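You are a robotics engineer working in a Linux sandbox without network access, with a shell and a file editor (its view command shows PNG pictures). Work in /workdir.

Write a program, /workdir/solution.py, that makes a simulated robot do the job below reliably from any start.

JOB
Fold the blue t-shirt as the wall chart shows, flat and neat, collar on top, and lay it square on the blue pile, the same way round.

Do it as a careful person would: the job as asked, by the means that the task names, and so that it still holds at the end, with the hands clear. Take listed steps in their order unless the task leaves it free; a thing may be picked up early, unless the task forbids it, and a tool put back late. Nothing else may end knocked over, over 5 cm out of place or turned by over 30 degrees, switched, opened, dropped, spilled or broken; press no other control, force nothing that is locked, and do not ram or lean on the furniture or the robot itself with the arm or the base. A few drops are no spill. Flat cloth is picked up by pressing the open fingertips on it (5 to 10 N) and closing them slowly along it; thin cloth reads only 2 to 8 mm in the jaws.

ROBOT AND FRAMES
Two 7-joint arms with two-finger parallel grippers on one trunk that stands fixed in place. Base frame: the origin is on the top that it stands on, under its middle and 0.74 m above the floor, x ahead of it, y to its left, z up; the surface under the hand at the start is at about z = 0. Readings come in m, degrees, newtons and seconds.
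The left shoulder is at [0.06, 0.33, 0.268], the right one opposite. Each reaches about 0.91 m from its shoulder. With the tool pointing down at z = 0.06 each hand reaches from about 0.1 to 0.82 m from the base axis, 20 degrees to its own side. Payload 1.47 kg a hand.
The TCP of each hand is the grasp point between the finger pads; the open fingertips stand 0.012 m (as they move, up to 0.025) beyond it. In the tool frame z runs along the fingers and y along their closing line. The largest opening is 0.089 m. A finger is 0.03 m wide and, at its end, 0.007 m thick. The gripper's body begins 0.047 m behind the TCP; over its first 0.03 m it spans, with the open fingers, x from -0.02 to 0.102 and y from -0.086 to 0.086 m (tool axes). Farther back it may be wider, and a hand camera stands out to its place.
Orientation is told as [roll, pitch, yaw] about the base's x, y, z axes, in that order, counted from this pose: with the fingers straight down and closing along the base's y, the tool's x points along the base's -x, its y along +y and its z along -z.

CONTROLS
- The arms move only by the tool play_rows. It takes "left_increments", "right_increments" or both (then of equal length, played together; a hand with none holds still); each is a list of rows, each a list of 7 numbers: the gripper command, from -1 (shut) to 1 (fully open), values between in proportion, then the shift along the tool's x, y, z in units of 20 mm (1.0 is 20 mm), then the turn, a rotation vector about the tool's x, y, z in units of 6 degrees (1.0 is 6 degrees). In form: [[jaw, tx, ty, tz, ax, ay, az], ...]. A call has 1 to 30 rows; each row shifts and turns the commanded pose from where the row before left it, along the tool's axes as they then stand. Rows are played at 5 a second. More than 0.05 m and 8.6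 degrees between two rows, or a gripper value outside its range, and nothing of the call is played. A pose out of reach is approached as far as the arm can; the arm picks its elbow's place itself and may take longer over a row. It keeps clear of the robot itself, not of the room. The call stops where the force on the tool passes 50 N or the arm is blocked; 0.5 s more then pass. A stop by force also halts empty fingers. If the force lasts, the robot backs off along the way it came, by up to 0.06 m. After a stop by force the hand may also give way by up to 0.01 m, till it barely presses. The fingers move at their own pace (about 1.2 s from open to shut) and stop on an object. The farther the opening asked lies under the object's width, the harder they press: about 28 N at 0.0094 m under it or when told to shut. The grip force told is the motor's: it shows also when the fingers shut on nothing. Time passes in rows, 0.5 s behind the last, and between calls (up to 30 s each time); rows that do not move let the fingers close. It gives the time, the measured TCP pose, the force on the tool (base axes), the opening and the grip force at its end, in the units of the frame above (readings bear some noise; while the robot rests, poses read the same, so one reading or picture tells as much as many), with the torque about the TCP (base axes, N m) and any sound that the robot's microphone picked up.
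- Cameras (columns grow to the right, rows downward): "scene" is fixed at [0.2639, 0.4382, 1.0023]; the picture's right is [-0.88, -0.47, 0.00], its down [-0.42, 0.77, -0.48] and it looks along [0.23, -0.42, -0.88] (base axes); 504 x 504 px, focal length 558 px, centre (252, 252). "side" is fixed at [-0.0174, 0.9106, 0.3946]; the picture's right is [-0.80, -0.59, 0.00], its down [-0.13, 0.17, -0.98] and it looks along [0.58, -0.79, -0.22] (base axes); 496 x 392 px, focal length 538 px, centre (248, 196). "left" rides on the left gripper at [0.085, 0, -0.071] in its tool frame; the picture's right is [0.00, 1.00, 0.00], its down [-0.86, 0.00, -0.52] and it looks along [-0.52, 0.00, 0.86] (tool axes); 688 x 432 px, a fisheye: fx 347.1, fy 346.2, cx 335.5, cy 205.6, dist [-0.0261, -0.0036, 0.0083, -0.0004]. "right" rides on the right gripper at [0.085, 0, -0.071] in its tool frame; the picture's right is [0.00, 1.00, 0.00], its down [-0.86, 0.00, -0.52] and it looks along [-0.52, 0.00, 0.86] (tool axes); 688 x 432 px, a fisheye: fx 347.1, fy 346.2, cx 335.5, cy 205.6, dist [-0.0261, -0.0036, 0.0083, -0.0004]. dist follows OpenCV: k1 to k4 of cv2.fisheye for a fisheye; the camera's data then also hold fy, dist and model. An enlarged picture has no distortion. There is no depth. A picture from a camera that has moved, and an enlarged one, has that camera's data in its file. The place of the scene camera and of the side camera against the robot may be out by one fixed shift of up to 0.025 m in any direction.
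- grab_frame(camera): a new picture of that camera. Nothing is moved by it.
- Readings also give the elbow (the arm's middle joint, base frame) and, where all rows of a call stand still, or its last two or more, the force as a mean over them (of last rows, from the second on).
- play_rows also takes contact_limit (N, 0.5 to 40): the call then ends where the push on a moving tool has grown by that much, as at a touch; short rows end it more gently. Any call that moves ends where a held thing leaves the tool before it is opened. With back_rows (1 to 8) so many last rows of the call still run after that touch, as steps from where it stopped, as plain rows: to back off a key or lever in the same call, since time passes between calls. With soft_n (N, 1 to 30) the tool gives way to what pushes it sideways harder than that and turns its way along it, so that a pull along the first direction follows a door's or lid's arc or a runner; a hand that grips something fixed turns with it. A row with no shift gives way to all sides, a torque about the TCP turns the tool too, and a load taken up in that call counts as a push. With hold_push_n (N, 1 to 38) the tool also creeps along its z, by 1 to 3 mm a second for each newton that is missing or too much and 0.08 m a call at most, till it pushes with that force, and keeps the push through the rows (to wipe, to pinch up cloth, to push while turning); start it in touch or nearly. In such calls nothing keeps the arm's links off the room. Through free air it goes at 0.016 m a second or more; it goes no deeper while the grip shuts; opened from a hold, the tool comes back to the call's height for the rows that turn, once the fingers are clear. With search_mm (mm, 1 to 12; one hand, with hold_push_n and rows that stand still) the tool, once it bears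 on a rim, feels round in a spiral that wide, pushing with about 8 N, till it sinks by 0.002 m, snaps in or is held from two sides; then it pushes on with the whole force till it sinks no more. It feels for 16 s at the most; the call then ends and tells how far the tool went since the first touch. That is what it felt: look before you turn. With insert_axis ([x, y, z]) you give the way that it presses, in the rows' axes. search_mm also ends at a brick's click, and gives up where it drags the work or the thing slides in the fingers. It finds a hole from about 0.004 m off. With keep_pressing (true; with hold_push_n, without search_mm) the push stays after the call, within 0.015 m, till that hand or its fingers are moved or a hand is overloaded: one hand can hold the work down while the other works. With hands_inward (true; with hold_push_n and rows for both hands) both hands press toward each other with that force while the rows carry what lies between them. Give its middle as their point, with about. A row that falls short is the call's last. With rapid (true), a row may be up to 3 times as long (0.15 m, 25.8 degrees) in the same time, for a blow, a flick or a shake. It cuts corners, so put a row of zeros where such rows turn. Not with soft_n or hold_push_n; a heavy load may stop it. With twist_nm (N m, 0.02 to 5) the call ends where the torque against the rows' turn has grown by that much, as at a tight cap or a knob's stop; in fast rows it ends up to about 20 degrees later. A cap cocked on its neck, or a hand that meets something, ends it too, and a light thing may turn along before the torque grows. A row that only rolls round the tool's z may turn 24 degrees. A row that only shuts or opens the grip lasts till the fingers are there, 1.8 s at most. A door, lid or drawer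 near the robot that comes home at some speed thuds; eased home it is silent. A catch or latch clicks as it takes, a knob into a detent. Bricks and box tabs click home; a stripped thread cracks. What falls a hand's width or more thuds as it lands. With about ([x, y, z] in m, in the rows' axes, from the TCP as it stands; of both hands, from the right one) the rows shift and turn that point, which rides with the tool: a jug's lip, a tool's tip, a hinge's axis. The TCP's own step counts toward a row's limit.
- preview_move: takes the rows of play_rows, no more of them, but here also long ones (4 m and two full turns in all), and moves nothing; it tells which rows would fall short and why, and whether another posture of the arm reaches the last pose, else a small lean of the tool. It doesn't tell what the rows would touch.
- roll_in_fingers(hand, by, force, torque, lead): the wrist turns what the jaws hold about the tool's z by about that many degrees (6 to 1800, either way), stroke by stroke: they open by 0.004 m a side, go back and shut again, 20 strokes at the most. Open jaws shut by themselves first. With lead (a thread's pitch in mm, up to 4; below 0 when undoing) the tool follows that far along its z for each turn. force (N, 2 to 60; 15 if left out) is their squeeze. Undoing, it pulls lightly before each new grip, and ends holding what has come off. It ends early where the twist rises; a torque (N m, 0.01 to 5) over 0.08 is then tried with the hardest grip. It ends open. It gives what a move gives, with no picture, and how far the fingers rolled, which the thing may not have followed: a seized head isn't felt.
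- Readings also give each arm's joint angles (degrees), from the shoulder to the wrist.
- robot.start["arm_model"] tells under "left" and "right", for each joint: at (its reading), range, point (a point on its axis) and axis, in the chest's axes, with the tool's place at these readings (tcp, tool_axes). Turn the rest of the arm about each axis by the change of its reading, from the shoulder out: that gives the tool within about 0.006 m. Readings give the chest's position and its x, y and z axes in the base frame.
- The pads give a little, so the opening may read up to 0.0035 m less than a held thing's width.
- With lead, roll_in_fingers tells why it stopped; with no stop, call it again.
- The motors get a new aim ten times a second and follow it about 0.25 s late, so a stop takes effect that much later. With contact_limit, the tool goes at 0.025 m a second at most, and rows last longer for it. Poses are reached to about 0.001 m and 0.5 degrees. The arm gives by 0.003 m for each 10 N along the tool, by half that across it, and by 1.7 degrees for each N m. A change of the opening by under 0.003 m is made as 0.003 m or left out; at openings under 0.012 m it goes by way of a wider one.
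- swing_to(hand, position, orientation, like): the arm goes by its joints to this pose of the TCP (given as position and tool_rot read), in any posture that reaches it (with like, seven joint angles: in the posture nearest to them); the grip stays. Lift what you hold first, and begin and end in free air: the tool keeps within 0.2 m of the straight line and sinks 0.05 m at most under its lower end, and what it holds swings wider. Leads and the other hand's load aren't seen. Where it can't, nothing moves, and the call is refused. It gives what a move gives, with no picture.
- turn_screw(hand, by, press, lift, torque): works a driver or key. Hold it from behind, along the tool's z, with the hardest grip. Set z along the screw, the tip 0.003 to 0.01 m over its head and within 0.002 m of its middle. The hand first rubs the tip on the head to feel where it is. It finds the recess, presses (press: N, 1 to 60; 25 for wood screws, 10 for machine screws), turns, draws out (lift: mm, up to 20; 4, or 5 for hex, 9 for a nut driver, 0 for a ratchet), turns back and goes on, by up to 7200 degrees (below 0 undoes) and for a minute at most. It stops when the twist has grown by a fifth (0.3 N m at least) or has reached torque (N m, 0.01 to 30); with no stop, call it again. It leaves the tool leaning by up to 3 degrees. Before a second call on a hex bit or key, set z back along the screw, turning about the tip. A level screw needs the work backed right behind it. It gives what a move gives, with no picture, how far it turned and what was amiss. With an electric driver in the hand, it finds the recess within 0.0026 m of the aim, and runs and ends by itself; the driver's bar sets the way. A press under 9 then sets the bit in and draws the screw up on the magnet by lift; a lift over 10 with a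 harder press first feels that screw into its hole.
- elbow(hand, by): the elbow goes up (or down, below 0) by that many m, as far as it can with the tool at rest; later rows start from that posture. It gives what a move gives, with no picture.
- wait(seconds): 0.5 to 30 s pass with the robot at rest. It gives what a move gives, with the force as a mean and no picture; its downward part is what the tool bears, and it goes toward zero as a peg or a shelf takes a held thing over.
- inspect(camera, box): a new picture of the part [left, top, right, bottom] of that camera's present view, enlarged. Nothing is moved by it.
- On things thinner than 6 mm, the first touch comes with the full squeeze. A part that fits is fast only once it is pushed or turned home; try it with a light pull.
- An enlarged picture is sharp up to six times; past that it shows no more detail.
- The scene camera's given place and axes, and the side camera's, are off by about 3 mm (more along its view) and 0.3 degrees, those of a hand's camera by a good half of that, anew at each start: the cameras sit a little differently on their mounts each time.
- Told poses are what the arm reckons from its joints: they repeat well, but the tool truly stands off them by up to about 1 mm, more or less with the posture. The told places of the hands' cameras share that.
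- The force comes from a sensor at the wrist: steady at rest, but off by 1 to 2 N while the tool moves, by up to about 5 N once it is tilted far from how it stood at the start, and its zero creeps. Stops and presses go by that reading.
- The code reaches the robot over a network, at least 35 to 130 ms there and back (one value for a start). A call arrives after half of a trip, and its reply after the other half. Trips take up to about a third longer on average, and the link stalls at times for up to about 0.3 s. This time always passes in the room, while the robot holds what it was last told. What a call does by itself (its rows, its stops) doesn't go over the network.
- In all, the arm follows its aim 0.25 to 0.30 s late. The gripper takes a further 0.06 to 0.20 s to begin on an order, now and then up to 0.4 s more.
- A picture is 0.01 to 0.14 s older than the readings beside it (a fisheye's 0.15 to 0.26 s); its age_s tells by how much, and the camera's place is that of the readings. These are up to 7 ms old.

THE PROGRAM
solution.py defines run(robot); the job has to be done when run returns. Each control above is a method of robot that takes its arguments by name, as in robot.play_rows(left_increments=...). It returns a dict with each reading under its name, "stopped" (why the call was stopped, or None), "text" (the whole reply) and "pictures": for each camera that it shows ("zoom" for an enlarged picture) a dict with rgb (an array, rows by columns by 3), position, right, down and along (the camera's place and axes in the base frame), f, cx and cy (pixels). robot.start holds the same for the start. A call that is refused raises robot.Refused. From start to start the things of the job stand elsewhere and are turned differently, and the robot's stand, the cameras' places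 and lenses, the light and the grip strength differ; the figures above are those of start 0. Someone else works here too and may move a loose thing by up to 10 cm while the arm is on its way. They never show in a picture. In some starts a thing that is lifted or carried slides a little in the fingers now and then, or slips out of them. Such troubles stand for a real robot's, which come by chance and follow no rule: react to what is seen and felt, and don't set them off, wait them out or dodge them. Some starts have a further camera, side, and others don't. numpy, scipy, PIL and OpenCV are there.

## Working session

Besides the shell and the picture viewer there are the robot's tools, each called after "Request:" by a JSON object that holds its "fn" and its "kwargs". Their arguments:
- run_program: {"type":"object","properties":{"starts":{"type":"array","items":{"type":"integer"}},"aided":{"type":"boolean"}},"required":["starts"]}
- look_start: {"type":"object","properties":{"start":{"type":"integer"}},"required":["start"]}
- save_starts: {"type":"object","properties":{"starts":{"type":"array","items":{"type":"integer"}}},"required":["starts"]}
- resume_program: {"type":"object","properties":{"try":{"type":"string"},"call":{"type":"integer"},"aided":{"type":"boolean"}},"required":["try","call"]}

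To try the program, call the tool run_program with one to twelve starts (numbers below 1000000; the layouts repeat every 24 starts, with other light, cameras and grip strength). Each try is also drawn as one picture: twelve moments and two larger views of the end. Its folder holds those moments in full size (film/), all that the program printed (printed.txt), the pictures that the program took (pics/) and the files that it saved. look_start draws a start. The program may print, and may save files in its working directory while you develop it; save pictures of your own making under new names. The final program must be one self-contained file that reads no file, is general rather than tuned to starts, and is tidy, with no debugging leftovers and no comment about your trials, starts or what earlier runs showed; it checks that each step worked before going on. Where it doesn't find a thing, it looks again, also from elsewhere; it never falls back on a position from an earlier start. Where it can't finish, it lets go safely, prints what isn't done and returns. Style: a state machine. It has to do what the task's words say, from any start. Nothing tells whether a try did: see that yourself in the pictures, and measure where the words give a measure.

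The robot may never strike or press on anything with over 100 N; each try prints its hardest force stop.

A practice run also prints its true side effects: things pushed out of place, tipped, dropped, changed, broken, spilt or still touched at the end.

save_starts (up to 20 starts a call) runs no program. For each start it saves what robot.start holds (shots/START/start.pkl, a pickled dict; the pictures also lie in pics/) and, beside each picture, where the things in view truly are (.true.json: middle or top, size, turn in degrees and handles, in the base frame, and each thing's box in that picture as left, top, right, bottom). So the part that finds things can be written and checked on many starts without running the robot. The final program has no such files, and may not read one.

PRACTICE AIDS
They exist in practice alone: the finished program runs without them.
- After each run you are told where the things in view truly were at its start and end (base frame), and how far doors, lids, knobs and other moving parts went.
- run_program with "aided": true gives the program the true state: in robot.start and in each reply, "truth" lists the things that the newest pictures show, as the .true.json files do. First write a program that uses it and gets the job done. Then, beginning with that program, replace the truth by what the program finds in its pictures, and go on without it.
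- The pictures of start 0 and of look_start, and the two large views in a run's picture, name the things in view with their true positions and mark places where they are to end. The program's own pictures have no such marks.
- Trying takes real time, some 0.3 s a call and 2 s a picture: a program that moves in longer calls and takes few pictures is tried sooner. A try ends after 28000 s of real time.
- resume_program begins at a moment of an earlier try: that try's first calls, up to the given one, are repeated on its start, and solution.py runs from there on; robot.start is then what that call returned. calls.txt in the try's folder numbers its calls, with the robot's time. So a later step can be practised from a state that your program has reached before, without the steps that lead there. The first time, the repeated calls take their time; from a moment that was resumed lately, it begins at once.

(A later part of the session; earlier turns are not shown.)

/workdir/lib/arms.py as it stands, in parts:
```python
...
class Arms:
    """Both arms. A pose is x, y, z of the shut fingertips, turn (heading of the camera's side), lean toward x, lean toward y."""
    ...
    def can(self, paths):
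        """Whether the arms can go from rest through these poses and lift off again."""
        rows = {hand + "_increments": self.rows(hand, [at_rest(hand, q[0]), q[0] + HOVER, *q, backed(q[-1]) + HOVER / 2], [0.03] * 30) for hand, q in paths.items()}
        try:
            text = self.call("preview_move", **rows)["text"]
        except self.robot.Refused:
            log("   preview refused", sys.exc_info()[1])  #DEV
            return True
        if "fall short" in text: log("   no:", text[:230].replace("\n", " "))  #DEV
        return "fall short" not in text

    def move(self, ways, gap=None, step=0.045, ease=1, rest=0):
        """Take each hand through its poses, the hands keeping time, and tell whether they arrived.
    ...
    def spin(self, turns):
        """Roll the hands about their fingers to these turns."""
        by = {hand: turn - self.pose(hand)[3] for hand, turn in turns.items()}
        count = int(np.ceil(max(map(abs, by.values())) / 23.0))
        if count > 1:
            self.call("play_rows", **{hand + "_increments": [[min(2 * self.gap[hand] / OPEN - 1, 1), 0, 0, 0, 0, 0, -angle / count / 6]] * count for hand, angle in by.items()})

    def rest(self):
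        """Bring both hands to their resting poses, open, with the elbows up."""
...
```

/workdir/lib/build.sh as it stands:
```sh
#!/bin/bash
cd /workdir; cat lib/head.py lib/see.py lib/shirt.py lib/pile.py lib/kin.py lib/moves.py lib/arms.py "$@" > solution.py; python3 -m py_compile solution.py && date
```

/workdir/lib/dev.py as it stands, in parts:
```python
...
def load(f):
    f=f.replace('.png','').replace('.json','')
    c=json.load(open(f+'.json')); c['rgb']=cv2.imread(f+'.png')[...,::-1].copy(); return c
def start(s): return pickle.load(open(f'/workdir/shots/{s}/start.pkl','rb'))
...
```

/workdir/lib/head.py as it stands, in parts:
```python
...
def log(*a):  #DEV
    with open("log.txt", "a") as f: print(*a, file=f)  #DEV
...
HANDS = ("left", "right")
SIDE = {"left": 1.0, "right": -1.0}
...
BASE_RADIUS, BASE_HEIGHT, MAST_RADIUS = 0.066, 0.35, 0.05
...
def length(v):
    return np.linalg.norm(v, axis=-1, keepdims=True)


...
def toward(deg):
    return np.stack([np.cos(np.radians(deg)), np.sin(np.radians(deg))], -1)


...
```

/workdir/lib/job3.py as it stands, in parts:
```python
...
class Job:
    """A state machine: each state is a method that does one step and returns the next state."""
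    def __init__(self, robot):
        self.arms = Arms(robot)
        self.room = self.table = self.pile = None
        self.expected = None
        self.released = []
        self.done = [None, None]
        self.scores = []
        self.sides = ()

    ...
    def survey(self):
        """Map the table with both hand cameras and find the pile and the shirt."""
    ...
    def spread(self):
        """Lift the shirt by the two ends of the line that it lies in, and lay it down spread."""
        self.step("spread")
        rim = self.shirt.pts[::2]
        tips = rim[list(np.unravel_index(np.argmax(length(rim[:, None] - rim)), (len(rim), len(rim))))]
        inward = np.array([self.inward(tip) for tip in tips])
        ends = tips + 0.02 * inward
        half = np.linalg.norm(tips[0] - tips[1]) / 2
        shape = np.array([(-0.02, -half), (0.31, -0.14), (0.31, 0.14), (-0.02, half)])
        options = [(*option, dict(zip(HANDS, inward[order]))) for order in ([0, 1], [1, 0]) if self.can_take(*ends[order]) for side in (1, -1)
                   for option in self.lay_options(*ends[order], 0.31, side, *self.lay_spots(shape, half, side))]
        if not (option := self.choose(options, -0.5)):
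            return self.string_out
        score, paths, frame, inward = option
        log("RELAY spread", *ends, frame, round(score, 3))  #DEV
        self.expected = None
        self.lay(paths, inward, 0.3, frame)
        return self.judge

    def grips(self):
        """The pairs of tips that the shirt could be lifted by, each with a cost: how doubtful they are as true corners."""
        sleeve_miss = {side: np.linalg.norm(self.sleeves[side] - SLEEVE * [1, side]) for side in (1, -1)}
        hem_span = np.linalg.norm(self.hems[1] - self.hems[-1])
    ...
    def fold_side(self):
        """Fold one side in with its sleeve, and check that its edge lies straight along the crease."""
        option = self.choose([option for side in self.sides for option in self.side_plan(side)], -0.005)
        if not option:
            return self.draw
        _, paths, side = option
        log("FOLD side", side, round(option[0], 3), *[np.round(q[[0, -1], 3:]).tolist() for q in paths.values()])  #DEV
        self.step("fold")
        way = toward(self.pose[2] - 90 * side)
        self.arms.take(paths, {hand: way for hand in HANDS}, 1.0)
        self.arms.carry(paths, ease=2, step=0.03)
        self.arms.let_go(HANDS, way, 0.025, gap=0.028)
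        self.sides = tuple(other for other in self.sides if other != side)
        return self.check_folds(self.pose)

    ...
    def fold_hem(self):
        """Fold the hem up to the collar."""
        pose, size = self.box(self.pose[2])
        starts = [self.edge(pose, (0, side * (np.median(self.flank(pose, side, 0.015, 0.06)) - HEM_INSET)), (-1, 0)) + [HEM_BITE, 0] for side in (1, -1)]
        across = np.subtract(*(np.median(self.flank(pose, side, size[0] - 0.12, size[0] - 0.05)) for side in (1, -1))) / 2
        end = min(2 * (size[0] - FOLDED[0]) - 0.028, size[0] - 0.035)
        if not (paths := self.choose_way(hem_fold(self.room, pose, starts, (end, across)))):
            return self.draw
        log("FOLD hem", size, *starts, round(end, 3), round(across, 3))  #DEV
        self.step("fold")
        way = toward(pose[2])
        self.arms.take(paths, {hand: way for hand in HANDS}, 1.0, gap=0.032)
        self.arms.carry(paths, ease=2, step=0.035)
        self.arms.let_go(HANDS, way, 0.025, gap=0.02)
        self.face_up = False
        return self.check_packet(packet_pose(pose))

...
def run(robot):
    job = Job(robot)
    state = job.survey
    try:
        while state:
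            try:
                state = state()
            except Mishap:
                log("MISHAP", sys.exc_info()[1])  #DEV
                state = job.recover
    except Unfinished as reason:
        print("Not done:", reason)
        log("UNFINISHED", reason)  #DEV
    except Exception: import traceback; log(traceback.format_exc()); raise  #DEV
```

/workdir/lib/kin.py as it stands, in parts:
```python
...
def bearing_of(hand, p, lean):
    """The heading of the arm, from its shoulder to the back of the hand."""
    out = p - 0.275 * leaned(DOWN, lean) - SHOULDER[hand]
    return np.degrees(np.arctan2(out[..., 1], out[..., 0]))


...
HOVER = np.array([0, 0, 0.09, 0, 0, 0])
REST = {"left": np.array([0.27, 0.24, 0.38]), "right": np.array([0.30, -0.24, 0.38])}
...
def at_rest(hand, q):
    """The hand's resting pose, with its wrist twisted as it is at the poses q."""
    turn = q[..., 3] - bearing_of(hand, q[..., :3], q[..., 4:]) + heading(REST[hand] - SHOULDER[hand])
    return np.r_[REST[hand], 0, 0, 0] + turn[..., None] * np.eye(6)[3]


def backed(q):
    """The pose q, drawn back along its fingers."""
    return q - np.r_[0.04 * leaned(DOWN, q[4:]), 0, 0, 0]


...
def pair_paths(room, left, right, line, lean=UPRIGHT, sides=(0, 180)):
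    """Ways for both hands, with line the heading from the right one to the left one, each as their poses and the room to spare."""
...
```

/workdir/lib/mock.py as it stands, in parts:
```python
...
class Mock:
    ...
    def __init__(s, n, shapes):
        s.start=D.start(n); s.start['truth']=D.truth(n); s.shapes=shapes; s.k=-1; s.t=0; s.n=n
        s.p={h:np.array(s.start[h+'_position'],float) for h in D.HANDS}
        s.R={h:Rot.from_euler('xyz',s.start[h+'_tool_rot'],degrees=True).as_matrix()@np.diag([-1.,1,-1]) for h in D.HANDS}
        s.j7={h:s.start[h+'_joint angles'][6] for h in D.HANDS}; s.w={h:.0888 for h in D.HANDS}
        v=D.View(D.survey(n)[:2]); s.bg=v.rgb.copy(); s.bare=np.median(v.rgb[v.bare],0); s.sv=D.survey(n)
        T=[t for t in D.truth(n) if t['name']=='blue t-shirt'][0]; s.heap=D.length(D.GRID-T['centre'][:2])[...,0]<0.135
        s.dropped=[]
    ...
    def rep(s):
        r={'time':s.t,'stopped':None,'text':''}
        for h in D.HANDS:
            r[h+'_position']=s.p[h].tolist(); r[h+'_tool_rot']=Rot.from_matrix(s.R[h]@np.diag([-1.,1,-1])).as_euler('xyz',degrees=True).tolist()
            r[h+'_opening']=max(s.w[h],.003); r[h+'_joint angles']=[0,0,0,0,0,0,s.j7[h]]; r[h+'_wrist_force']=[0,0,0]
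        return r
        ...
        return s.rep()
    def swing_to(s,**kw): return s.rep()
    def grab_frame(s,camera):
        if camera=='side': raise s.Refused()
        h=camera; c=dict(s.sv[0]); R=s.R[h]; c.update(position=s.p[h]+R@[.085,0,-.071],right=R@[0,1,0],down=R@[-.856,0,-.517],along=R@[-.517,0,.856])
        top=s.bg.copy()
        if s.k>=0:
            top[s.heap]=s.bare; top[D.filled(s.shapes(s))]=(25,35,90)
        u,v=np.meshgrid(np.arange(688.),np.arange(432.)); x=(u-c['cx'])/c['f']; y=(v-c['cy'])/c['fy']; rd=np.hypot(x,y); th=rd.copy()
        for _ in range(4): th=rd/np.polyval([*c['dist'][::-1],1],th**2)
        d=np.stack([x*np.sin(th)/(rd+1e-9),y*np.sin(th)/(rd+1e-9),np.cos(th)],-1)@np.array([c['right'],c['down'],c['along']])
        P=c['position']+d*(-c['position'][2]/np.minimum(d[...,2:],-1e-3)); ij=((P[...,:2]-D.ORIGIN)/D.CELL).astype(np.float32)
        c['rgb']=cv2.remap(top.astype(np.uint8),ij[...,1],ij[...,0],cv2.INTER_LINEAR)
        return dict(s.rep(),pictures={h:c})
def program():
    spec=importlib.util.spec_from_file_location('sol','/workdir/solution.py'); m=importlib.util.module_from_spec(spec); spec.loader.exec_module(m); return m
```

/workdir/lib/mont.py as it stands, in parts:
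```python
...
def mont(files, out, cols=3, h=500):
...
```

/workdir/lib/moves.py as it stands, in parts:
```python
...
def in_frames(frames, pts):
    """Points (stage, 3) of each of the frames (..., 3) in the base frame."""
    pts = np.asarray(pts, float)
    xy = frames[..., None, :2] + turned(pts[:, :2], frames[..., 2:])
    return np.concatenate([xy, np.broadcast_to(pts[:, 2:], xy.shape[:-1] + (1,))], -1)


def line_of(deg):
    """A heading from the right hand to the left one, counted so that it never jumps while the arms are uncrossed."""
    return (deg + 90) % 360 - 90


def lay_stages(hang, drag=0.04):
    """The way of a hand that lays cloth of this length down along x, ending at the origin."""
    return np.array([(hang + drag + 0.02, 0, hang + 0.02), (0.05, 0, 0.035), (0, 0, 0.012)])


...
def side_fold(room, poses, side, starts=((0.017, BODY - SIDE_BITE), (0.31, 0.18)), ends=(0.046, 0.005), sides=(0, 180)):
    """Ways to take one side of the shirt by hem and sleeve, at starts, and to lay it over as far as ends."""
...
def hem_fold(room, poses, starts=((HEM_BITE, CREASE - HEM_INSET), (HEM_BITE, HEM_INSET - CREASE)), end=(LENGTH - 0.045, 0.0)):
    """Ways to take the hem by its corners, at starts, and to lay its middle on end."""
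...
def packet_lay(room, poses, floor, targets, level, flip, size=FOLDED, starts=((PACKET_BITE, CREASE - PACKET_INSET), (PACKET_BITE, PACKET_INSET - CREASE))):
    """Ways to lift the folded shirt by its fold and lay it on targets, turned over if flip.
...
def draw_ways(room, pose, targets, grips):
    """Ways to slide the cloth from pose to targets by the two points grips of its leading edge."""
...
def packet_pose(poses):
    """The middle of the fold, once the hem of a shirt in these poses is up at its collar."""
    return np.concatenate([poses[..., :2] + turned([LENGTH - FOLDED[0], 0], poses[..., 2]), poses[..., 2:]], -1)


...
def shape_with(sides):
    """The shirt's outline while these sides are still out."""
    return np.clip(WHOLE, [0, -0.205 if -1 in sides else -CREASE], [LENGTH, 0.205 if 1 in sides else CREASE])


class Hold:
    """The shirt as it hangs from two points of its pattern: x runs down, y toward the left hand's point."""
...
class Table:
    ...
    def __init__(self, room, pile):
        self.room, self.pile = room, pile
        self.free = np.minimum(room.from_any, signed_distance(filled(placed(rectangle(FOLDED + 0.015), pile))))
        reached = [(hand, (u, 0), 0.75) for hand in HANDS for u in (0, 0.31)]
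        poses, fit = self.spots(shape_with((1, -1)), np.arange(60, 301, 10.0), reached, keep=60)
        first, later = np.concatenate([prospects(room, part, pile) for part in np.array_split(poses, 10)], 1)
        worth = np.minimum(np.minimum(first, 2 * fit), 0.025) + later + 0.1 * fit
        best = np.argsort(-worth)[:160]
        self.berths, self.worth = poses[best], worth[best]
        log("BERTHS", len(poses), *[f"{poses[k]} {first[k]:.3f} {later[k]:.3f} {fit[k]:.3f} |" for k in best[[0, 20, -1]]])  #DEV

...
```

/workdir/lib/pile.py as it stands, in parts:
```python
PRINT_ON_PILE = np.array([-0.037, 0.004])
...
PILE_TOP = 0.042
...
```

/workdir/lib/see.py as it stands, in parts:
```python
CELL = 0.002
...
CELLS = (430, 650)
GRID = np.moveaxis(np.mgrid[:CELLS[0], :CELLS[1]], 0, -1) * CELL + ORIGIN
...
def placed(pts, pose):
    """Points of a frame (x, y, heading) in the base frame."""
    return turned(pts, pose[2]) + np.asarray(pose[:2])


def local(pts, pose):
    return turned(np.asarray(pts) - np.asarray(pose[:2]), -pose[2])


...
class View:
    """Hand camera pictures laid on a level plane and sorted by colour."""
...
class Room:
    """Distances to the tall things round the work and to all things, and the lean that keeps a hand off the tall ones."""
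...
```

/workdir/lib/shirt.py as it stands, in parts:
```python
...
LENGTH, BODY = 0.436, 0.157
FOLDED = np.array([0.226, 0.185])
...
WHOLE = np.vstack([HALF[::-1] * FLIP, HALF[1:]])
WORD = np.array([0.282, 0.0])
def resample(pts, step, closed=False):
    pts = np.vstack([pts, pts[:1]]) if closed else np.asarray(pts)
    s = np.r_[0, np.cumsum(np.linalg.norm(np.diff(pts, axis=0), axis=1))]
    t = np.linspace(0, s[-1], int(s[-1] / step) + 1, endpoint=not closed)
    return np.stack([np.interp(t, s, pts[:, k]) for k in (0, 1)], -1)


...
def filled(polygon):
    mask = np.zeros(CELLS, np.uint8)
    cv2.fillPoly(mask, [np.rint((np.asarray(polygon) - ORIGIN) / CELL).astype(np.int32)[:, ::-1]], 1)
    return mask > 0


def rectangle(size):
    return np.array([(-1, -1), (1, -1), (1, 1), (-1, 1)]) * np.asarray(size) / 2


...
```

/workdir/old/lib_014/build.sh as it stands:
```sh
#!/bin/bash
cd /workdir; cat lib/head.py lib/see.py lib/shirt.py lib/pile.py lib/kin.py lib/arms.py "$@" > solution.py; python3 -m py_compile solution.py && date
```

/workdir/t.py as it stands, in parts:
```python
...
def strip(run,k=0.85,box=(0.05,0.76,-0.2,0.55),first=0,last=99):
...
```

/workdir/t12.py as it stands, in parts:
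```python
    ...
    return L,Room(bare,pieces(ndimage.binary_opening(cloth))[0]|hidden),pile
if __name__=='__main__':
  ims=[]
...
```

View /workdir/v/a.png

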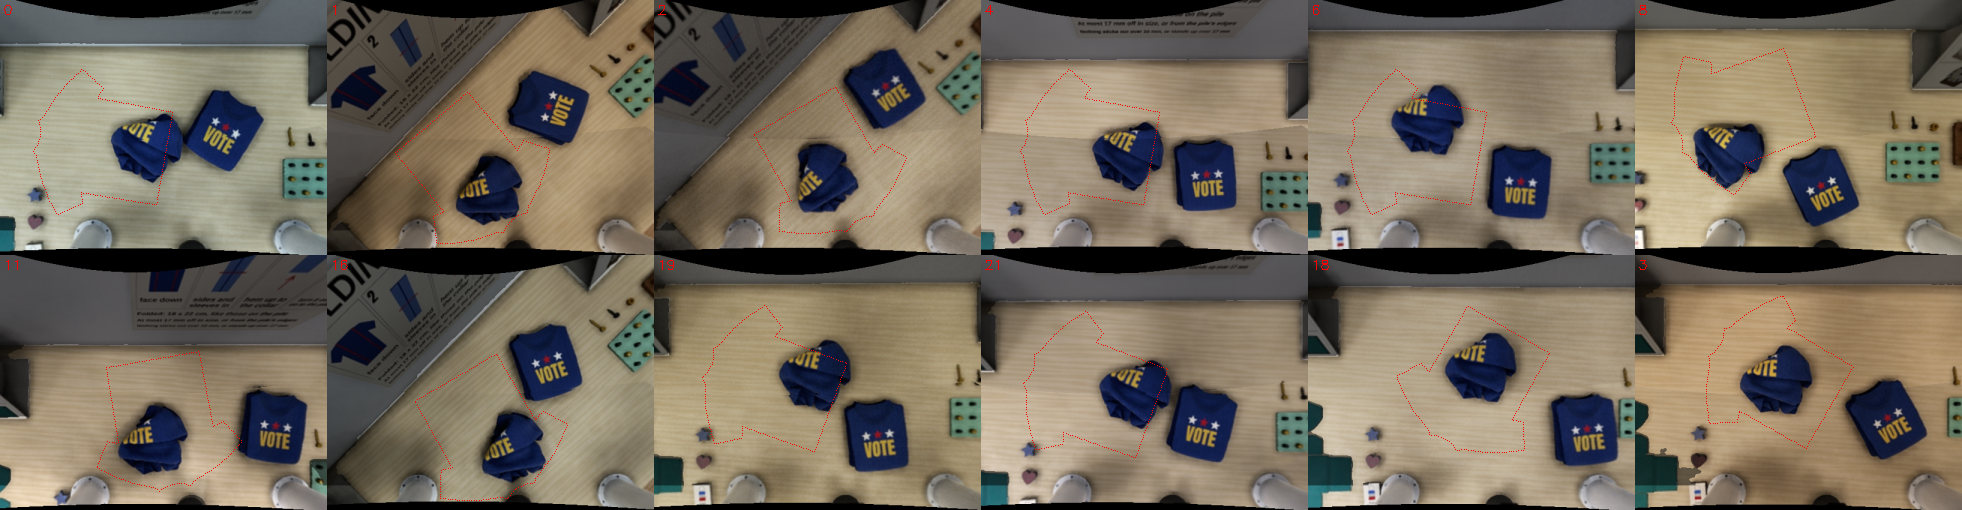

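```bash
cd /workdir; python3 - <<'E'
m=open('lib/mock.py').read()
m=m.replace("v=D.View(D.survey(n)[:2]); s.bg=v.rgb.copy(); s.bare=np.median(v.rgb[v.bare],0)","v=D.View(D.survey(n)[:2]); s.bg=v.rgb.copy(); s.bare=np.median(v.rgb[v.bare],0)\n        s.bg[(D.GRID[...,1]<-0.4)&(D.GRID[...,0]<0.5)]=s.bare")
m=m.replace("s.bare; s.sv","s.bare\n        s.sv").replace("]=s.bare; s.sv","]=s.bare\n        s.sv")
m=m.replace("    def swing_to(s,**kw): return s.rep()","    def swing_to(s,**kw): return s.rep()\n    def preview_move(s,**kw):\n        json.dumps(kw); assert len({len(v) for v in kw.values()})==1\n        return {'stopped':None,'text':'every row is in reach','pictures':{}}")
open('lib/mock.py','w').write(m)
E
cat > t6.py <<'E'
import sys,os,time
from lib.mock import *
from lib.dev import *
def test(n):
    P=program(); S={}
    look=P.Job.look
    def mylook(self,over,*a):
        f1=sys._getframe(1); f2=f1.f_back; last=self.done[-1]; name=f1.f_code.co_name; S['ink']=None
        if name=='lay':
            fr=f1.f_locals['frame']
            if last=='string': poly=placed([(-0.02,-0.02),(0.25,-0.07),(0.44,-0.03),(0.46,0.0),(0.25,0.07),(-0.02,0.02)],fr)
            elif last=='spread':
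                h=Hold(np.array([0.02,0.14]),np.array([0.32,-0.225])); q=h(resample(WHOLE,0.01))
                if h(np.array([[LENGTH,0]]))[0,0]<0: q[:,0]*=-1
                q[:,0]=np.maximum(q[:,0],-0.01); poly=placed(q*[1,1 if n%2 else -1],fr)
            else:
                pose,up=f2.f_locals['expected']; pose=pose+[.005,-.004,1.5]
                poly=placed(shape_with((1,-1)) if last in('hem','berth') else np.minimum(WHOLE,[0.33,1]) if last=='top' else WHOLE,pose)
                if up: S['ink']=pose
        elif name=='check_folds': poly=placed(shape_with(self.sides),f1.f_locals['pose'])
        elif name=='draw': poly=placed(shape_with(self.sides),f1.f_locals['target'])
        elif name=='check_packet': poly=placed(rectangle(FOLDED)+[FOLDED[0]/2,0],f1.f_locals['pose'])
        else: poly=S.get('poly')
        S['poly']=poly
        look(self,over,*a)
        if S['ink'] is not None: self.view.gold=filled(placed(rectangle([.05,.09])+WORD,S['ink']))
    P.Job.look=mylook
    if os.path.exists('log.txt'): os.remove('log.txt')
    t=time.time(); M=Mock(n,lambda M:S['poly'])
    try: P.run(M)
    except Exception: pass
    print('=====',n,round(time.time()-t),'s',round(M.t),'sim')
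    L=[l for l in open('log.txt') if not l.startswith(('#','LOOK','END'))]
    if len(sys.argv)==2: print(''.join(re.sub(' +',' ',l)[:200].rstrip()+'\n' for l in L[:70]))
    else:
        out=[]
        for l in L:
            w=l.split(); g=re.findall(r'\[[^\]]*\]',l)
            if not w: continue
            if w[0]=='STRING': out.append('str')
            elif w[0]=='RELAY': out.append(w[1]+(g[2] if w[1]=='berth' else ''))
            elif w[0]=='FOLD': out.append(' '.join(w[1:4 if w[1]=='side' else 2]))
            elif w[0] in('DRAW','SHIFT'): out.append(l.strip())
            elif w[0] in('TURN','UNFINISHED','ONPILE'): out.append(w[0])
            elif w[0] in('Traceback',): out.append(''.join(L[-5:]))
        print(re.sub(' +',' ',' | '.join(out[:22])).replace('0.','.'))
os.chdir('v')
for n in sys.argv[1:]: test(int(n))
E
python3 t6.py 18
```

```text
===== 18 15 s 225 sim
BERTHS 1500 [ 0.52 -0.03 140. ] 0.040 0.000 0.030 | [ 0.54 -0.07 130. ] 0.040 0.000 0.030 | [ 0.52 -0.03 130. ] 0.040 0.000 0.030 |
PILE MOVED [ 0.271 -0.287 5.835] [ 0.27 -0.261 5.729]
BERTHS 1500 [ 0.54 0.19 200. ] 0.040 0.000 0.030 | [ 0.6 0.05 170. ] 0.040 0.000 0.030 | [ 0.5 0.11 190. ] 0.040 0.000 0.018 |
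JUDGE unknown [] 0.238
STRING left [0.362 0.01 ] [ 0.42 0.39 -90. ] 0.041
JUDGE unknown [] 0.473
RELAY spread [ 0.412 -0.046] [0.423 0.392] [0.24 0.11 0. ] 0.036
JUDGE 0.6 [ 0.135 -0.031 39.399] down False 0 parts [0.08 0. 0.99 1. ] hems [0.32 0.238] [ 0.006 -0.156] sleeves [0.324 0.239] [ 0.322 -0.242]
 option top 0 1 False 0.006 -0.009 [ 0.34 0.21 -80. ]
 option top 0 -1 False 0.006 -0.009 [ 0.42 0.23 250. ]
 option side 0 1 False 0.028 -0.049 [0.18 0.11 0. ]
 option side 0 -1 False 0.028 -0.049 [ 0.56 0.23 210. ]
 option side 1 1 False 0.028 -0.03 [ 0.16 0.07 10. ]
 option side 1 -1 False 0.028 -0.03 [ 0.58 0.25 210. ]
RELAY top [0.248 0.34 ] [0.519 0.002] [ 0.42 0.23 250. ] -0.009 expect (array([ 0.313, -0.072, 70.778]), np.False_) turns [[-51.0, -13.0, 16.0], [-20.0, -20.0, 3.0]] [[129.0, 0.0, 0.0], [160.0, 8.0, 7
JUDGE 0.68 [ 0.318 -0.075 72.218] down False 0 parts [1. 1. 1. 0.] hems [0.002 0.156] [ 0.003 -0.156] sleeves [0.32 0.242] [ 0.319 -0.241]
 option hem 0 1 False -0.063 0.009 [ 0.32 -0.09 90. ]
 option hem 0 -1 False -0.063 0.003 [ 0.36 0.33 260. ]
 option hem 1 1 False -0.063 0.012 [0.18 0.07 0. ]
 option hem 1 -1 True -0.063 0.062 [ 0.601 0.09 180.112]
RELAY berth [ 0.456 -0.1 ] [ 0.192 -0.016] [ 0.601 0.09 180.112] 0.062 expect (array([ 0.62, 0.09, -180. ]), np.False_) turns [[-18.0, 0.0, 0.0], [90.0, 0.0, 0.0]] [[-18.0, 0.0, 0.0], [90.0, 0.0, 0.0]
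JUDGE 0.84 [ 0.625 0.087 -178.355] down True 0 parts [0.99 1. 1. 1. ] hems [0.002 0.154] [ 0.004 -0.153] sleeves [0.322 0.204] [ 0.32 -0.204]
 prospects 0.032 0.0
 side 1 [0.021 0.137] [0.318 0.182] 0.182 True [0.092 0.092]
 side -1 [0.022 0.136] [0.317 0.182] 0.182 True [0.092 0.092]
FOLD side -1 0.035 [[2.0, -2.0, -0.0], [2.0, 0.0, 0.0]] [[2.0, 22.0, 1.0], [2.0, 2.0, 1.0]]
CHECK (1,) [ 0.625 0.089 -178.345] moved [ 0. -0.002] [0.428 0.25 ] 0.96 [91 90 90 91 90 91 90 89 90 90]
 side 1 [0.023 0.139] [0.314 0.183] 0.183 True [0.095 0.095]
FOLD side 1 0.031 [[-178.0, 0.0, 0.0], [-178.0, 0.0, 0.0]] [[2.0, 0.0, 0.0], [2.0, 0.0, 0.0]]
CHECK () [ 0.624 0.089 -178.214] moved [ 0.001 -0. ] [0.429 0.184] 0.98 [92 92 93 92 92 93 91 92 92 92] [93 92 91 92 92 93 92 92 91 92]
 way 0.032 (np.float64(0.032), [[92.0, -10.0, -0.0], [92.0, -1.0, 1.0]], [[-88.0, -10.0, -0.0], [-88.0, -0.0, 0.0]])
FOLD hem [0.429 0.184] [0.02 0.077] [ 0.021 -0.077] 0.378 -0.0
PACKET [ 0.413 0.082 -177.961] moved [-0. -0.] [0.225 0.183] out 0.001 fill 0.98
 way 0.026 (np.float64(0.026), [[-88.0, 0.0, -14.0], [-85.0, 1.0, -14.0]], [[-88.0, -0.0, 14.0], [-85.0, -29.0, 22.0]])
TURN [ 0.413 0.082 -177.961] [ 0.266 -0.293 5.621]
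ONPILE [array([-0.035, 0.002, 0.864])] [-0.102 -0.086] [0.106 0.101]
```

```bash
cd /workdir; python3 - <<'E'
s=open('lib/moves.py').read()
s=s.replace("+ later + 0.1 * fit\n","+ later + 0.1 * fit - 3e-5 * np.abs(poses[:, 2] - 180)\n")
open('lib/moves.py','w').write(s)
s=open('lib/job3.py').read()
s=s.replace('''            return self.string_out
        return None
''','''            return self.string_out
        self.pose = np.array([*placed((FOLDED[0] / 2 - self.size[0], 0) - PRINT_ON_PILE, near[0]), near[0][2]])
        corners = local(placed(rectangle(self.size) + [self.size[0] / 2, 0], self.pose), self.pile)
        off = np.abs(corners - rectangle(self.size)).max()
        log("   off", round(off, 3), corners.round(3).tolist())  #DEV
        if off > 0.011 and self.done[-3:] != ["pile"] * 3:
            self.floor = PILE_TOP
            return self.onto_pile
        return None
''')
open('lib/job3.py','w').write(s)
E
lib/build.sh lib/job3.py; (python3 t6.py 0 1 2 3 4 5 6 7 8 9 11 > v/m1.txt 2>&1 ; cat v/m1.txt | cut -c1-900)
```

```text
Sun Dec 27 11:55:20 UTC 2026
===== 0 16 s 250 sim
str | spread | side | berth[ .56 .23 179.859] | side 1 .037 | DRAW (0, 1) [ .584 .226 -178.184] [ .543 .182 -178.184] .031 | side -1 .024 | hem | TURN | ONPILE
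Not done: the shirt does not lie neatly folded on the pile after many attempts
===== 1 96 s 1023 sim
str | spread | side | hem | hem | hem | hem | hem | hem | hem | hem | hem | hem | hem | hem | hem | hem | hem | hem | hem | hem | hem
Not done: the shirt does not lie neatly folded on the pile after many attempts
===== 2 90 s 1019 sim
str | spread | top | hem | hem | hem | hem | hem | hem | hem | hem | hem | hem | hem | hem | hem | hem | hem | hem | hem | hem | hem
===== 3 16 s 221 sim
str | spread | top | berth[ .581 .057 16.063] | side 1 .04 | side -1 .016 | hem | TURN | ONPILE
===== 4 16 s 251 sim
str | spread | top | berth[ .561 .23 179.428] | side 1 .018 | DRAW (0, 1) [ .584 .226 -178.177] [ .541 .118 -185.677] .03 | side -1 .031 | hem | TURN | ONPILE
===== 5 16 s 224 sim
str | spread | top | berth[ .562 .056 159.954] | side 1 .039 | side -1 .031 | hem | TURN | ONPILE
===== 6 16 s 247 sim
str | spread | top | berth[ .601 .233 169.428] | side 1 .04 | DRAW (0, 1) [ .624 .225 171.615] [ .552 .159 179.115] .028 | side -1 .024 | hem | TURN | ONPILE
===== 7 15 s 217 sim
str | spread | top | berth[ .562 .056 159.7 ] | side -1 .032 | side 1 .02 | hem | TURN | ONPILE
===== 8 16 s 248 sim
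str | spread | top | berth[ .644 .219 149.426] | side 1 .02 | DRAW (0, 1) [ .664 .204 151.489] [ .544 -.052 121.489] .019 | side -1 .039 | hem | TURN | ONPILE
===== 9 16 s 220 sim
str | spread | top | berth[ .562 .057 159.78 ] | side 1 .04 | side -1 .032 | hem | TURN | ONPILE
===== 11 17 s 246 sim
str | spread | top | berth[ .317 .352 259.952] | side 1 .025 | side -1 .008 | DRAW (1, 0) [ .327 .366 -98.479] [ .334 .306 -98.479] .007 | hem | TURN | ONPILE
```

```bash
cd /workdir; (python3 t6.py 12 13 14 16 17 19 20 21 22 23 > v/m2.txt 2>&1 ; cat v/m2.txt | cut -c1-900)
```

```text
===== 12 15 s 222 sim
str | spread | top | berth[ .562 .056 159.411] | side 1 .04 | side -1 .034 | hem | TURN | ONPILE
===== 13 15 s 220 sim
str | spread | top | berth[ .601 .146 19.125] | side 1 .034 | side -1 .025 | hem | TURN | ONPILE
===== 14 15 s 221 sim
str | spread | top | berth[ .602 .147 189.426] | side 1 .034 | side -1 .023 | hem | TURN | ONPILE
Not done: the shirt does not lie neatly folded on the pile after many attempts
===== 16 38 s 898 sim
str | spread | top | hem | side -1 .04 | DRAW (0, -1) [ .158 -.173 7.812] [ .214 -.192 7.812] .015 | side | side -1 .04 | DRAW (0, -1) [ .168 -.008 53.439] [ .184 -.037 45.939] .019 | side 1 .024 | hem | SHIFT [ .333 .115 45.882] [ .211 .002 75. ] -.03 | SHIFT [ .212 .003 75.061] [ .28 .038 9. ] -.012 | str | spread | top | hem | side -1 .04 | DRAW (0, -1) [ .159 -.173 71.074] [ .216 -.192 71.074] .015 | side 1 .037 | hem | str
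===== 17 15 s 220 sim
str | spread | top | berth[ .561 .113 17.021] | side 1 .038 | side -1 .013 | hem | TURN | ONPILE
===== 19 16 s 247 sim
str | spread | top | berth[ .621 .193 169.7 ] | side 1 .019 | DRAW (0, 1) [ .644 .185 171.621] [ .57 .091 171.621] .029 | side -1 .035 | hem | TURN | ONPILE
===== 20 17 s 250 sim
str | spread | side | berth[ .62 .23 18.084] | side 1 .035 | DRAW (0, 1) [ .645 .226 -178.138] [ .563 .138 -178.138] .028 | side -1 .028 | hem | TURN | ONPILE
===== 21 15 s 250 sim
str | spread | top | berth[ .581 .213 17.125] | side 1 .039 | DRAW (0, 1) [ .605 .205 171.637] [ .557 .095 171.637] .03 | side -1 .038 | hem | TURN | ONPILE
===== 22 14 s 224 sim
str | spread | top | berth[ .542 .113 169.426] | side 1 .039 | side -1 .024 | hem | TURN | ONPILE
===== 23 13 s 226 sim
str | spread | top | berth[ .522 .057 16.079] | side -1 .04 | side 1 .039 | hem | TURN | ONPILE
```

```bash
cd /workdir; python3 - <<'E'
from lib.dev import *
fs=[f'shots/{s}/pics/000_side.png' for s in (0,1,2,16,11) if os.path.exists(f'shots/{s}/pics/000_side.png')][:3]+[f'shots/{s}/pics/000_scene.png' for s in (1,2,16)]
mont(fs,'v/a.png',3,400)
E
grep -h -B3 -A1 "near the robot" runs/011*/log.txt | cut -c1-250
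```

```text
#84 [1201s t=152.3] over  | l [0.136 0.053 0.025] [-11   0   0] F[-0.3, 0.6, 0.6] w39.9 | r [ 0.498 -0.016  0.025] [169   0   0] F[-0.4, 0.2, -0.1] w40.3
#85 [1216s t=153.3] down  | l [0.137 0.05  0.004] [-11   0   0] F[-0.8, 0.5, 2.5] w40.3 | r [ 0.498 -0.014  0.004] [169   0   0] F[0.3, -0.5, 1.3] w40.3
#86 [1258s t=155.1] pinch  | l [0.139 0.056 0.004] [-11   0   0] F[0.4, 0.0, 6.7] w4.4 | r [ 0.5   -0.008  0.003] [169   0   0] F[0.3, -0.6, 6.8] w6.1
#87 [1279s t=156.1] lift stopped in row 1 (left hand): the arm was blocked (arm near the robot' | l [0.139 0.056 0.004] [-11   0   0] F[-0.5, 0.8, 2.6] w4.0 | r [ 0.5   -0.008  0.004] [169   0   0] F[0.3, -0.6, 2.7] w5.7
   short 0.4082 [array([  1., -46.,  87., 160.,  69.,  50.,  16.]), array([  52.,   31.,  -17.,  111.,   14.,   39., -143.])]
```

View /workdir/v/a.png

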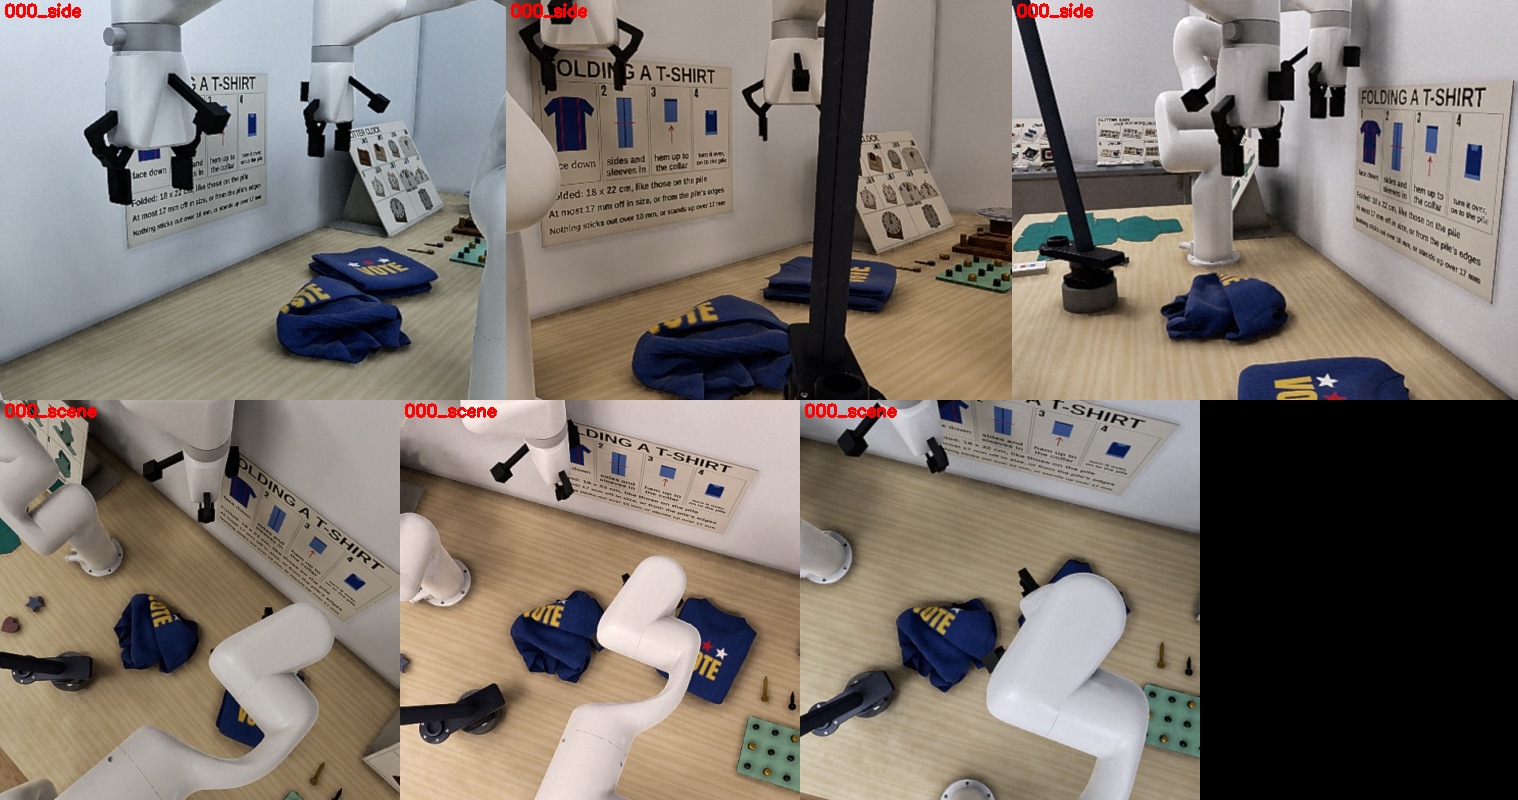

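```bash
cd /workdir; cat > lib/e15.py <<'E'

import pickle
def run(robot):
    A = Arms(robot)
    A.spin({hand: A.pose(hand)[3] - SIDE[hand] * A.now[hand + "_joint angles"][6] for hand in HANDS})
    A.move({hand: [*REST[hand], 0, 0, 0] for hand in HANDS}); A.rest()
    rng = np.random.default_rng(int(abs(robot.start['truth'][0]['centre'][0]) * 1e4))
    room = Room.__new__(Room); room.from_tall = length(GRID)[..., 0] - MAST_RADIUS; room.shy = np.zeros((*CELLS, 2))
    slope = np.stack(np.gradient(ndimage.gaussian_filter(room.from_tall, 5), CELL), -1); room.shy = -slope * np.clip((0.1 - room.from_tall) * 400, 0, 28)[..., None]
    out = []; t0 = time.time()
    def test(kind, paths, spare):
        rows = {hand + "_increments": A.rows(hand, [at_rest(hand, q[0]), q[0] + HOVER, *q, backed(q[-1]) + HOVER / 2], [0.03] * 30) for hand, q in paths.items()}
        t = time.time()
        try: text = robot.preview_move(**rows)['text']
        except robot.Refused as e: text = 'REFUSED ' + str(e)
        out.append((kind, paths, spare, text, time.time() - t))
    while time.time() - t0 < 330 and len(out) < 700:
        kind = rng.choice(['lone', 'side', 'hem', 'turn', 'lay', 'draw'])
        th = rng.uniform(50, 310); c = np.array([rng.uniform(0.2, 0.5), rng.uniform(-0.1, 0.35)]); pose = np.array([*(c - 0.218 * toward(th)), th])
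        if kind == 'lone':
            hand = rng.choice(HANDS); q = np.array([[rng.uniform(-0.04, 0.16), SIDE[hand] * rng.uniform(-0.15, 0.2), rng.choice([0.003, 0.15, 0.42]), 0, 0, 0]])
            q[0, 3] = bearing_of(hand, q[0, :3], q[0, 4:]) + rng.uniform(-150, 150)
            test(kind, {hand: q}, 0); continue
        if kind == 'side': ways = side_fold(room, pose, rng.choice([1, -1]))
        if kind == 'hem': ways = hem_fold(room, pose)
        if kind == 'turn': ways = packet_lay(room, packet_pose(pose), 0.0, np.array([rng.uniform(.23, .5), rng.uniform(-.28, 0), rng.uniform(-30, 60)]), PILE_TOP, True)
        if kind == 'draw': ways = [({h: q[0] for h, q in p.items()}, s[0]) for p, s in draw_ways(room, pose, np.array([pose + [*rng.uniform(-.08, .08, 2), rng.uniform(-20, 20)]]), [(0.35, 0.075), (0.02, 0.075)])]
        if kind == 'lay':
            mid = np.array([rng.uniform(.2, .5), rng.uniform(-.05, .25)]); l0 = rng.uniform(10, 170); half = rng.choice([.14, .14, .22]); side = rng.choice([1, -1])
            fr = pose + [0, 0, 0 if side < 0 else 180]
            if side > 0: fr[:2] = c + 0.218 * toward(th)
            middles = np.vstack([[*mid, .003], [*(mid * .3 + .7 * np.array([.35, .1])), .25], in_frames(fr, lay_stages(.41, .02))])
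            lines = l0 + (line_of(fr[2] + 90 * side) - l0) * np.array([0, .3, 1, 1, 1]); o = np.c_[toward(lines) * half, 0 * lines]
            ways = pair_paths(room, middles + o, middles - o, lines)
        ways = sorted(ways, key=lambda w: -w[1]); paths, spare = ways[rng.choice([0, 0, 1])]
        if -0.09 < spare and (spare < 0.02 or rng.random() < 0.4): test(kind, paths, float(spare))
    pickle.dump(out, open('pv.pkl', 'wb')); print(len(out), np.mean([o[4] for o in out]))
E
lib/build.sh lib/e15.py
```

```text
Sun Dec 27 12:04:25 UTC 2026
```

Request:
{"fn": "run_program", "kwargs": {"starts": [5,9,14,18], "aided": true}}

```text
start 5: the program ran to its end; ended at 14 s after 169 calls; force stops 0; side effects: none; picture: runs/015_start5/film.png
truly, at the start (base frame, m): blue t-shirt middle [0.425, 0.044, 0.022], its own corners (two of the hem, then the upper outer ends) [[0.423, 0.075, 0.001], [0.402, 0.054, 0.002], [0.448, -0.009, 0.001], [0.34, 0.068, 0.006]], the middle of its top edge [0.506, 0.048, 0.012], 24% lying open; folded blue t-shirt middle [0.368, -0.229, 0.031], turned -78.0 degrees; folded blue t-shirt middle [0.379, -0.217, 0.01], turned -80.0 degrees; star paperweight middle [0.205, 0.421, 0.008], turned -82.0 degrees
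truly, at the end (base frame, m): blue t-shirt middle [0.425, 0.044, 0.022], its own corners (two of the hem, then the upper outer ends) [[0.423, 0.075, 0.001], [0.402, 0.054, 0.002], [0.448, -0.009, 0.001], [0.34, 0.068, 0.006]], the middle of its top edge [0.506, 0.048, 0.012], 24% lying open; folded blue t-shirt middle [0.368, -0.229, 0.031], turned -78.0 degrees; folded blue t-shirt middle [0.379, -0.217, 0.01], turned -80.0 degrees; small hour marker middle [0.303, -0.421, 0.012], turned -90.0 degrees; large hour marker middle [0.258, -0.421, 0.012], turned -90.0 degrees; small hour marker middle [0.213, -0.421, 0.012], turned -90.0 degrees; star paperweight middle [0.205, 0.421, 0.008], turned -82.0 degrees
167 1.9659558313335488

start 9: the program ran to its end; ended at 32 s after 164 calls; force stops 0; side effects: none; picture: runs/015_start9/film.png
truly, at the start (base frame, m): blue t-shirt middle [0.415, 0.069, 0.022], its own corners (two of the hem, then the upper outer ends) [[0.409, 0.1, 0.001], [0.39, 0.076, 0.002], [0.443, 0.019, 0.001], [0.327, 0.083, 0.006]], the middle of its top edge [0.494, 0.083, 0.012], 25% lying open; star paperweight middle [0.255, 0.421, 0.008], turned -82.0 degrees; heart paperweight middle [0.163, 0.421, 0.008], turned -100.0 degrees; folded blue t-shirt middle [0.352, -0.251, 0.031], turned -68.0 degrees; folded blue t-shirt middle [0.36, -0.243, 0.01], turned -71.0 degrees; teal mailer right lid wing middle [0.313, 0.632, 0.002], turned to 0.0 degrees (shut 90.0, open 0.0)
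truly, at the end (base frame, m): blue t-shirt middle [0.415, 0.069, 0.022], its own corners (two of the hem, then the upper outer ends) [[0.409, 0.1, 0.001], [0.39, 0.076, 0.002], [0.443, 0.019, 0.001], [0.327, 0.083, 0.006]], the middle of its top edge [0.494, 0.083, 0.012], 25% lying open; folded blue t-shirt middle [0.352, -0.251, 0.031], turned -68.0 degrees; folded blue t-shirt middle [0.36, -0.243, 0.01], turned -71.0 degrees; large hour marker middle [0.308, -0.422, 0.012], turned -90.0 degrees; small hour marker middle [0.263, -0.422, 0.012], turned -90.0 degrees; small hour marker middle [0.353, -0.422, 0.012], turned -90.0 degrees; star paperweight middle [0.255, 0.421, 0.008], turned -82.0 degrees; heart paperweight middle [0.163, 0.421, 0.008], turned -100.0 degrees
truly, parts that move: teal mailer right lid wing turns from 90 (shut) to 0 (open) degrees: 0 at the start, 0 to 0 on the way, 0 at the end
162 2.0397345460491416

start 14: the program ran to its end; ended at 18 s after 173 calls; force stops 0; side effects: none; picture: runs/015_start14/film.png
truly, at the start (base frame, m): blue t-shirt middle [0.479, 0.136, 0.022], its own corners (two of the hem, then the upper outer ends) [[0.47, 0.166, 0.001], [0.454, 0.14, 0.002], [0.513, 0.089, 0.001], [0.39, 0.14, 0.006]], the middle of its top edge [0.557, 0.158, 0.012], 24% lying open; star paperweight middle [0.255, 0.421, 0.008], turned -82.0 degrees; folded blue t-shirt middle [0.317, -0.242, 0.031], turned -100.0 degrees; heart paperweight middle [0.163, 0.421, 0.008], turned -100.0 degrees; folded blue t-shirt middle [0.327, -0.244, 0.01], turned -103.0 degrees
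truly, at the end (base frame, m): blue t-shirt middle [0.479, 0.136, 0.022], its own corners (two of the hem, then the upper outer ends) [[0.47, 0.166, 0.001], [0.454, 0.14, 0.002], [0.513, 0.089, 0.001], [0.39, 0.14, 0.006]], the middle of its top edge [0.557, 0.158, 0.012], 24% lying open; folded blue t-shirt middle [0.317, -0.242, 0.031], turned -100.0 degrees; folded blue t-shirt middle [0.327, -0.244, 0.01], turned -103.0 degrees; large hour marker middle [0.308, -0.422, 0.012], turned -90.0 degrees; small hour marker middle [0.263, -0.422, 0.012], turned -90.0 degrees; small hour marker middle [0.353, -0.422, 0.012], turned -90.0 degrees; star paperweight middle [0.255, 0.421, 0.008], turned -82.0 degrees; heart paperweight middle [0.163, 0.421, 0.008], turned -100.0 degrees
171 1.916994479664585

start 18: the program ran to its end; ended at 17 s after 189 calls; force stops 0; side effects: none; picture: runs/015_start18/film.png
truly, at the start (base frame, m): blue t-shirt middle [0.477, 0.055, 0.022], its own corners (two of the hem, then the upper outer ends) [[0.468, 0.085, 0.001], [0.452, 0.06, 0.002], [0.509, 0.007, 0.001], [0.388, 0.062, 0.006]], the middle of its top edge [0.555, 0.075, 0.012], 25% lying open; star paperweight middle [0.255, 0.421, 0.008], turned -82.0 degrees; folded blue t-shirt middle [0.273, -0.269, 0.031], turned -84.0 degrees; folded blue t-shirt middle [0.285, -0.26, 0.01], turned -87.0 degrees; heart paperweight middle [0.163, 0.421, 0.008], turned -100.0 degrees; teal mailer right lid wing middle [0.313, 0.632, 0.002], turned to 0.0 degrees (shut 90.0, open 0.0); minute hand middle [0.446, -0.426, 0.004], turned -82.0 degrees; small hour marker middle [0.353, -0.422, 0.012], turned -90.0 degrees
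truly, at the end (base frame, m): blue t-shirt middle [0.477, 0.055, 0.022], its own corners (two of the hem, then the upper outer ends) [[0.468, 0.085, 0.001], [0.452, 0.06, 0.002], [0.509, 0.007, 0.001], [0.388, 0.062, 0.006]], the middle of its top edge [0.555, 0.075, 0.012], 25% lying open; folded blue t-shirt middle [0.273, -0.269, 0.031], turned -84.0 degrees; folded blue t-shirt middle [0.285, -0.26, 0.01], turned -87.0 degrees; large hour marker middle [0.308, -0.422, 0.012], turned -90.0 degrees; small hour marker middle [0.263, -0.422, 0.012], turned -90.0 degrees; star paperweight middle [0.255, 0.421, 0.008], turned -82.0 degrees; small hour marker middle [0.353, -0.422, 0.012], turned -90.0 degrees; heart paperweight middle [0.163, 0.421, 0.008], turned -100.0 degrees
truly, parts that move: teal mailer right lid wing turns from 90 (shut) to 0 (open) degrees: 0 at the start, 0 to 0 on the way, 0 at the end
187 1.7594347063870353
```

```bash
cd /workdir; cat > t14.py <<'E'
from lib.dev import *
import collections
D=sum([pickle.load(open(f,'rb')) for f in glob.glob('runs/015_*/pv.pkl')],[])
if __name__=='__main__':
  C=collections.Counter(re.sub(r'-?[\d.]+','N',d[3])[:260] for d in D)
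  for t,n in C.most_common(14): print(n,repr(t))
  for kind in ('side','hem','turn','lay','draw'):
    print(kind,[(lo,f"{sum('fall short' not in d[3] for d in D if d[0]==kind and lo<=d[2]<hi)}/{sum(1 for d in D if d[0]==kind and lo<=d[2]<hi)}") for lo,hi in ((-.1,-.04),(-.04,-.015),(-.015,0),(0,.012),(.012,.024),(.024,1))])
  print('time',[(k,np.round(np.mean([d[4] for d in D if d[0]==k and ('fall short' in d[3])==f]),1)) for k in ('side','lay','lone') for f in (0,1)])
E
python3 t14.py
```

```text
449 'every row is in reach'
16 'left hand would fall short: row N (row N: the arm would meet the other arm; short by N m and N degrees; another posture of the arm reaches the last pose)\nright hand would fall short: row N (row N: the arm would meet the other arm; short by N m and N degrees; a'
15 'left hand would fall short: row N, N (row N: the arm would meet the other arm; short by N m and N degrees; another posture of the arm reaches the last pose)'
12 "left hand would fall short: row N, N, N (row N: the arm would meet the robot's body; short by N m and N degrees; no clear posture reaches the last pose from here; it does with the tool turned by [N, N, N] degrees about the base axes)"
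11 "left hand would fall short: row N (row N: the arm would meet the robot's body; short by N m and N degrees; another posture of the arm reaches the last pose)"
10 "left hand would fall short: row N, N (row N: the arm would meet the robot's body; short by N m and N degrees; another posture of the arm reaches the last pose)"
10 "right hand would fall short: row N (row N: the arm would meet the robot's body; short by N m and N degrees; another posture of the arm reaches the last pose)"
10 "left hand would fall short: row N, N, N (row N: the arm would meet the robot's body; short by N m and N degrees; another posture of the arm reaches the last pose)"
10 "right hand would fall short: row N, N, N (row N: the arm would meet the robot's body; short by N m and N degrees; no clear posture reaches the last pose from here)"
9 "left hand would fall short: row N, N, N (row N: the arm would meet the robot's body; short by N m and N degrees; no clear posture reaches the last pose from here)"
7 'left hand would fall short: row N (row N: the arm would meet the other arm; short by N m and N degrees; another posture of the arm reaches the last pose)\nright hand would fall short: row N (row N: the arm would meet the other arm; short by N m and N degrees; n'
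6 "right hand would fall short: row N, N, N (row N: the arm would meet the robot's body; short by N m and N degrees; another posture of the arm reaches the last pose)"
6 'right hand would fall short: row N, N, N (row N: the arm would meet the other arm; short by N m and N degrees; another posture of the arm reaches the last pose)'
6 'left hand would fall short: row N (row N: the arm would meet the other arm; short by N m and N degrees; another posture of the arm reaches the last pose)\nright hand would fall short: row N, N (row N: the arm would meet the other arm; short by N m and N degrees'
side [(-0.1, '2/9'), (-0.04, '4/16'), (-0.015, '5/8'), (0, '5/7'), (0.012, '8/9'), (0.024, '48/48')]
hem [(-0.1, '1/13'), (-0.04, '1/19'), (-0.015, '5/13'), (0, '12/15'), (0.012, '18/20'), (0.024, '7/7')]
turn [(-0.1, '6/35'), (-0.04, '18/36'), (-0.015, '21/28'), (0, '11/13'), (0.012, '14/15'), (0.024, '7/8')]
lay [(-0.1, '8/35'), (-0.04, '19/30'), (-0.015, '11/15'), (0, '9/11'), (0.012, '9/11'), (0.024, '8/8')]
draw [(-0.1, '0/1'), (-0.04, '1/3'), (-0.015, '0/3'), (0, '1/3'), (0.012, '8/8'), (0.024, '59/59')]
time [('side', np.float64(0.6)), ('side', np.float64(3.1)), ('lay', np.float64(1.4)), ('lay', np.float64(6.3)), ('lone', np.float64(0.4)), ('lone', np.float64(1.6))]
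```

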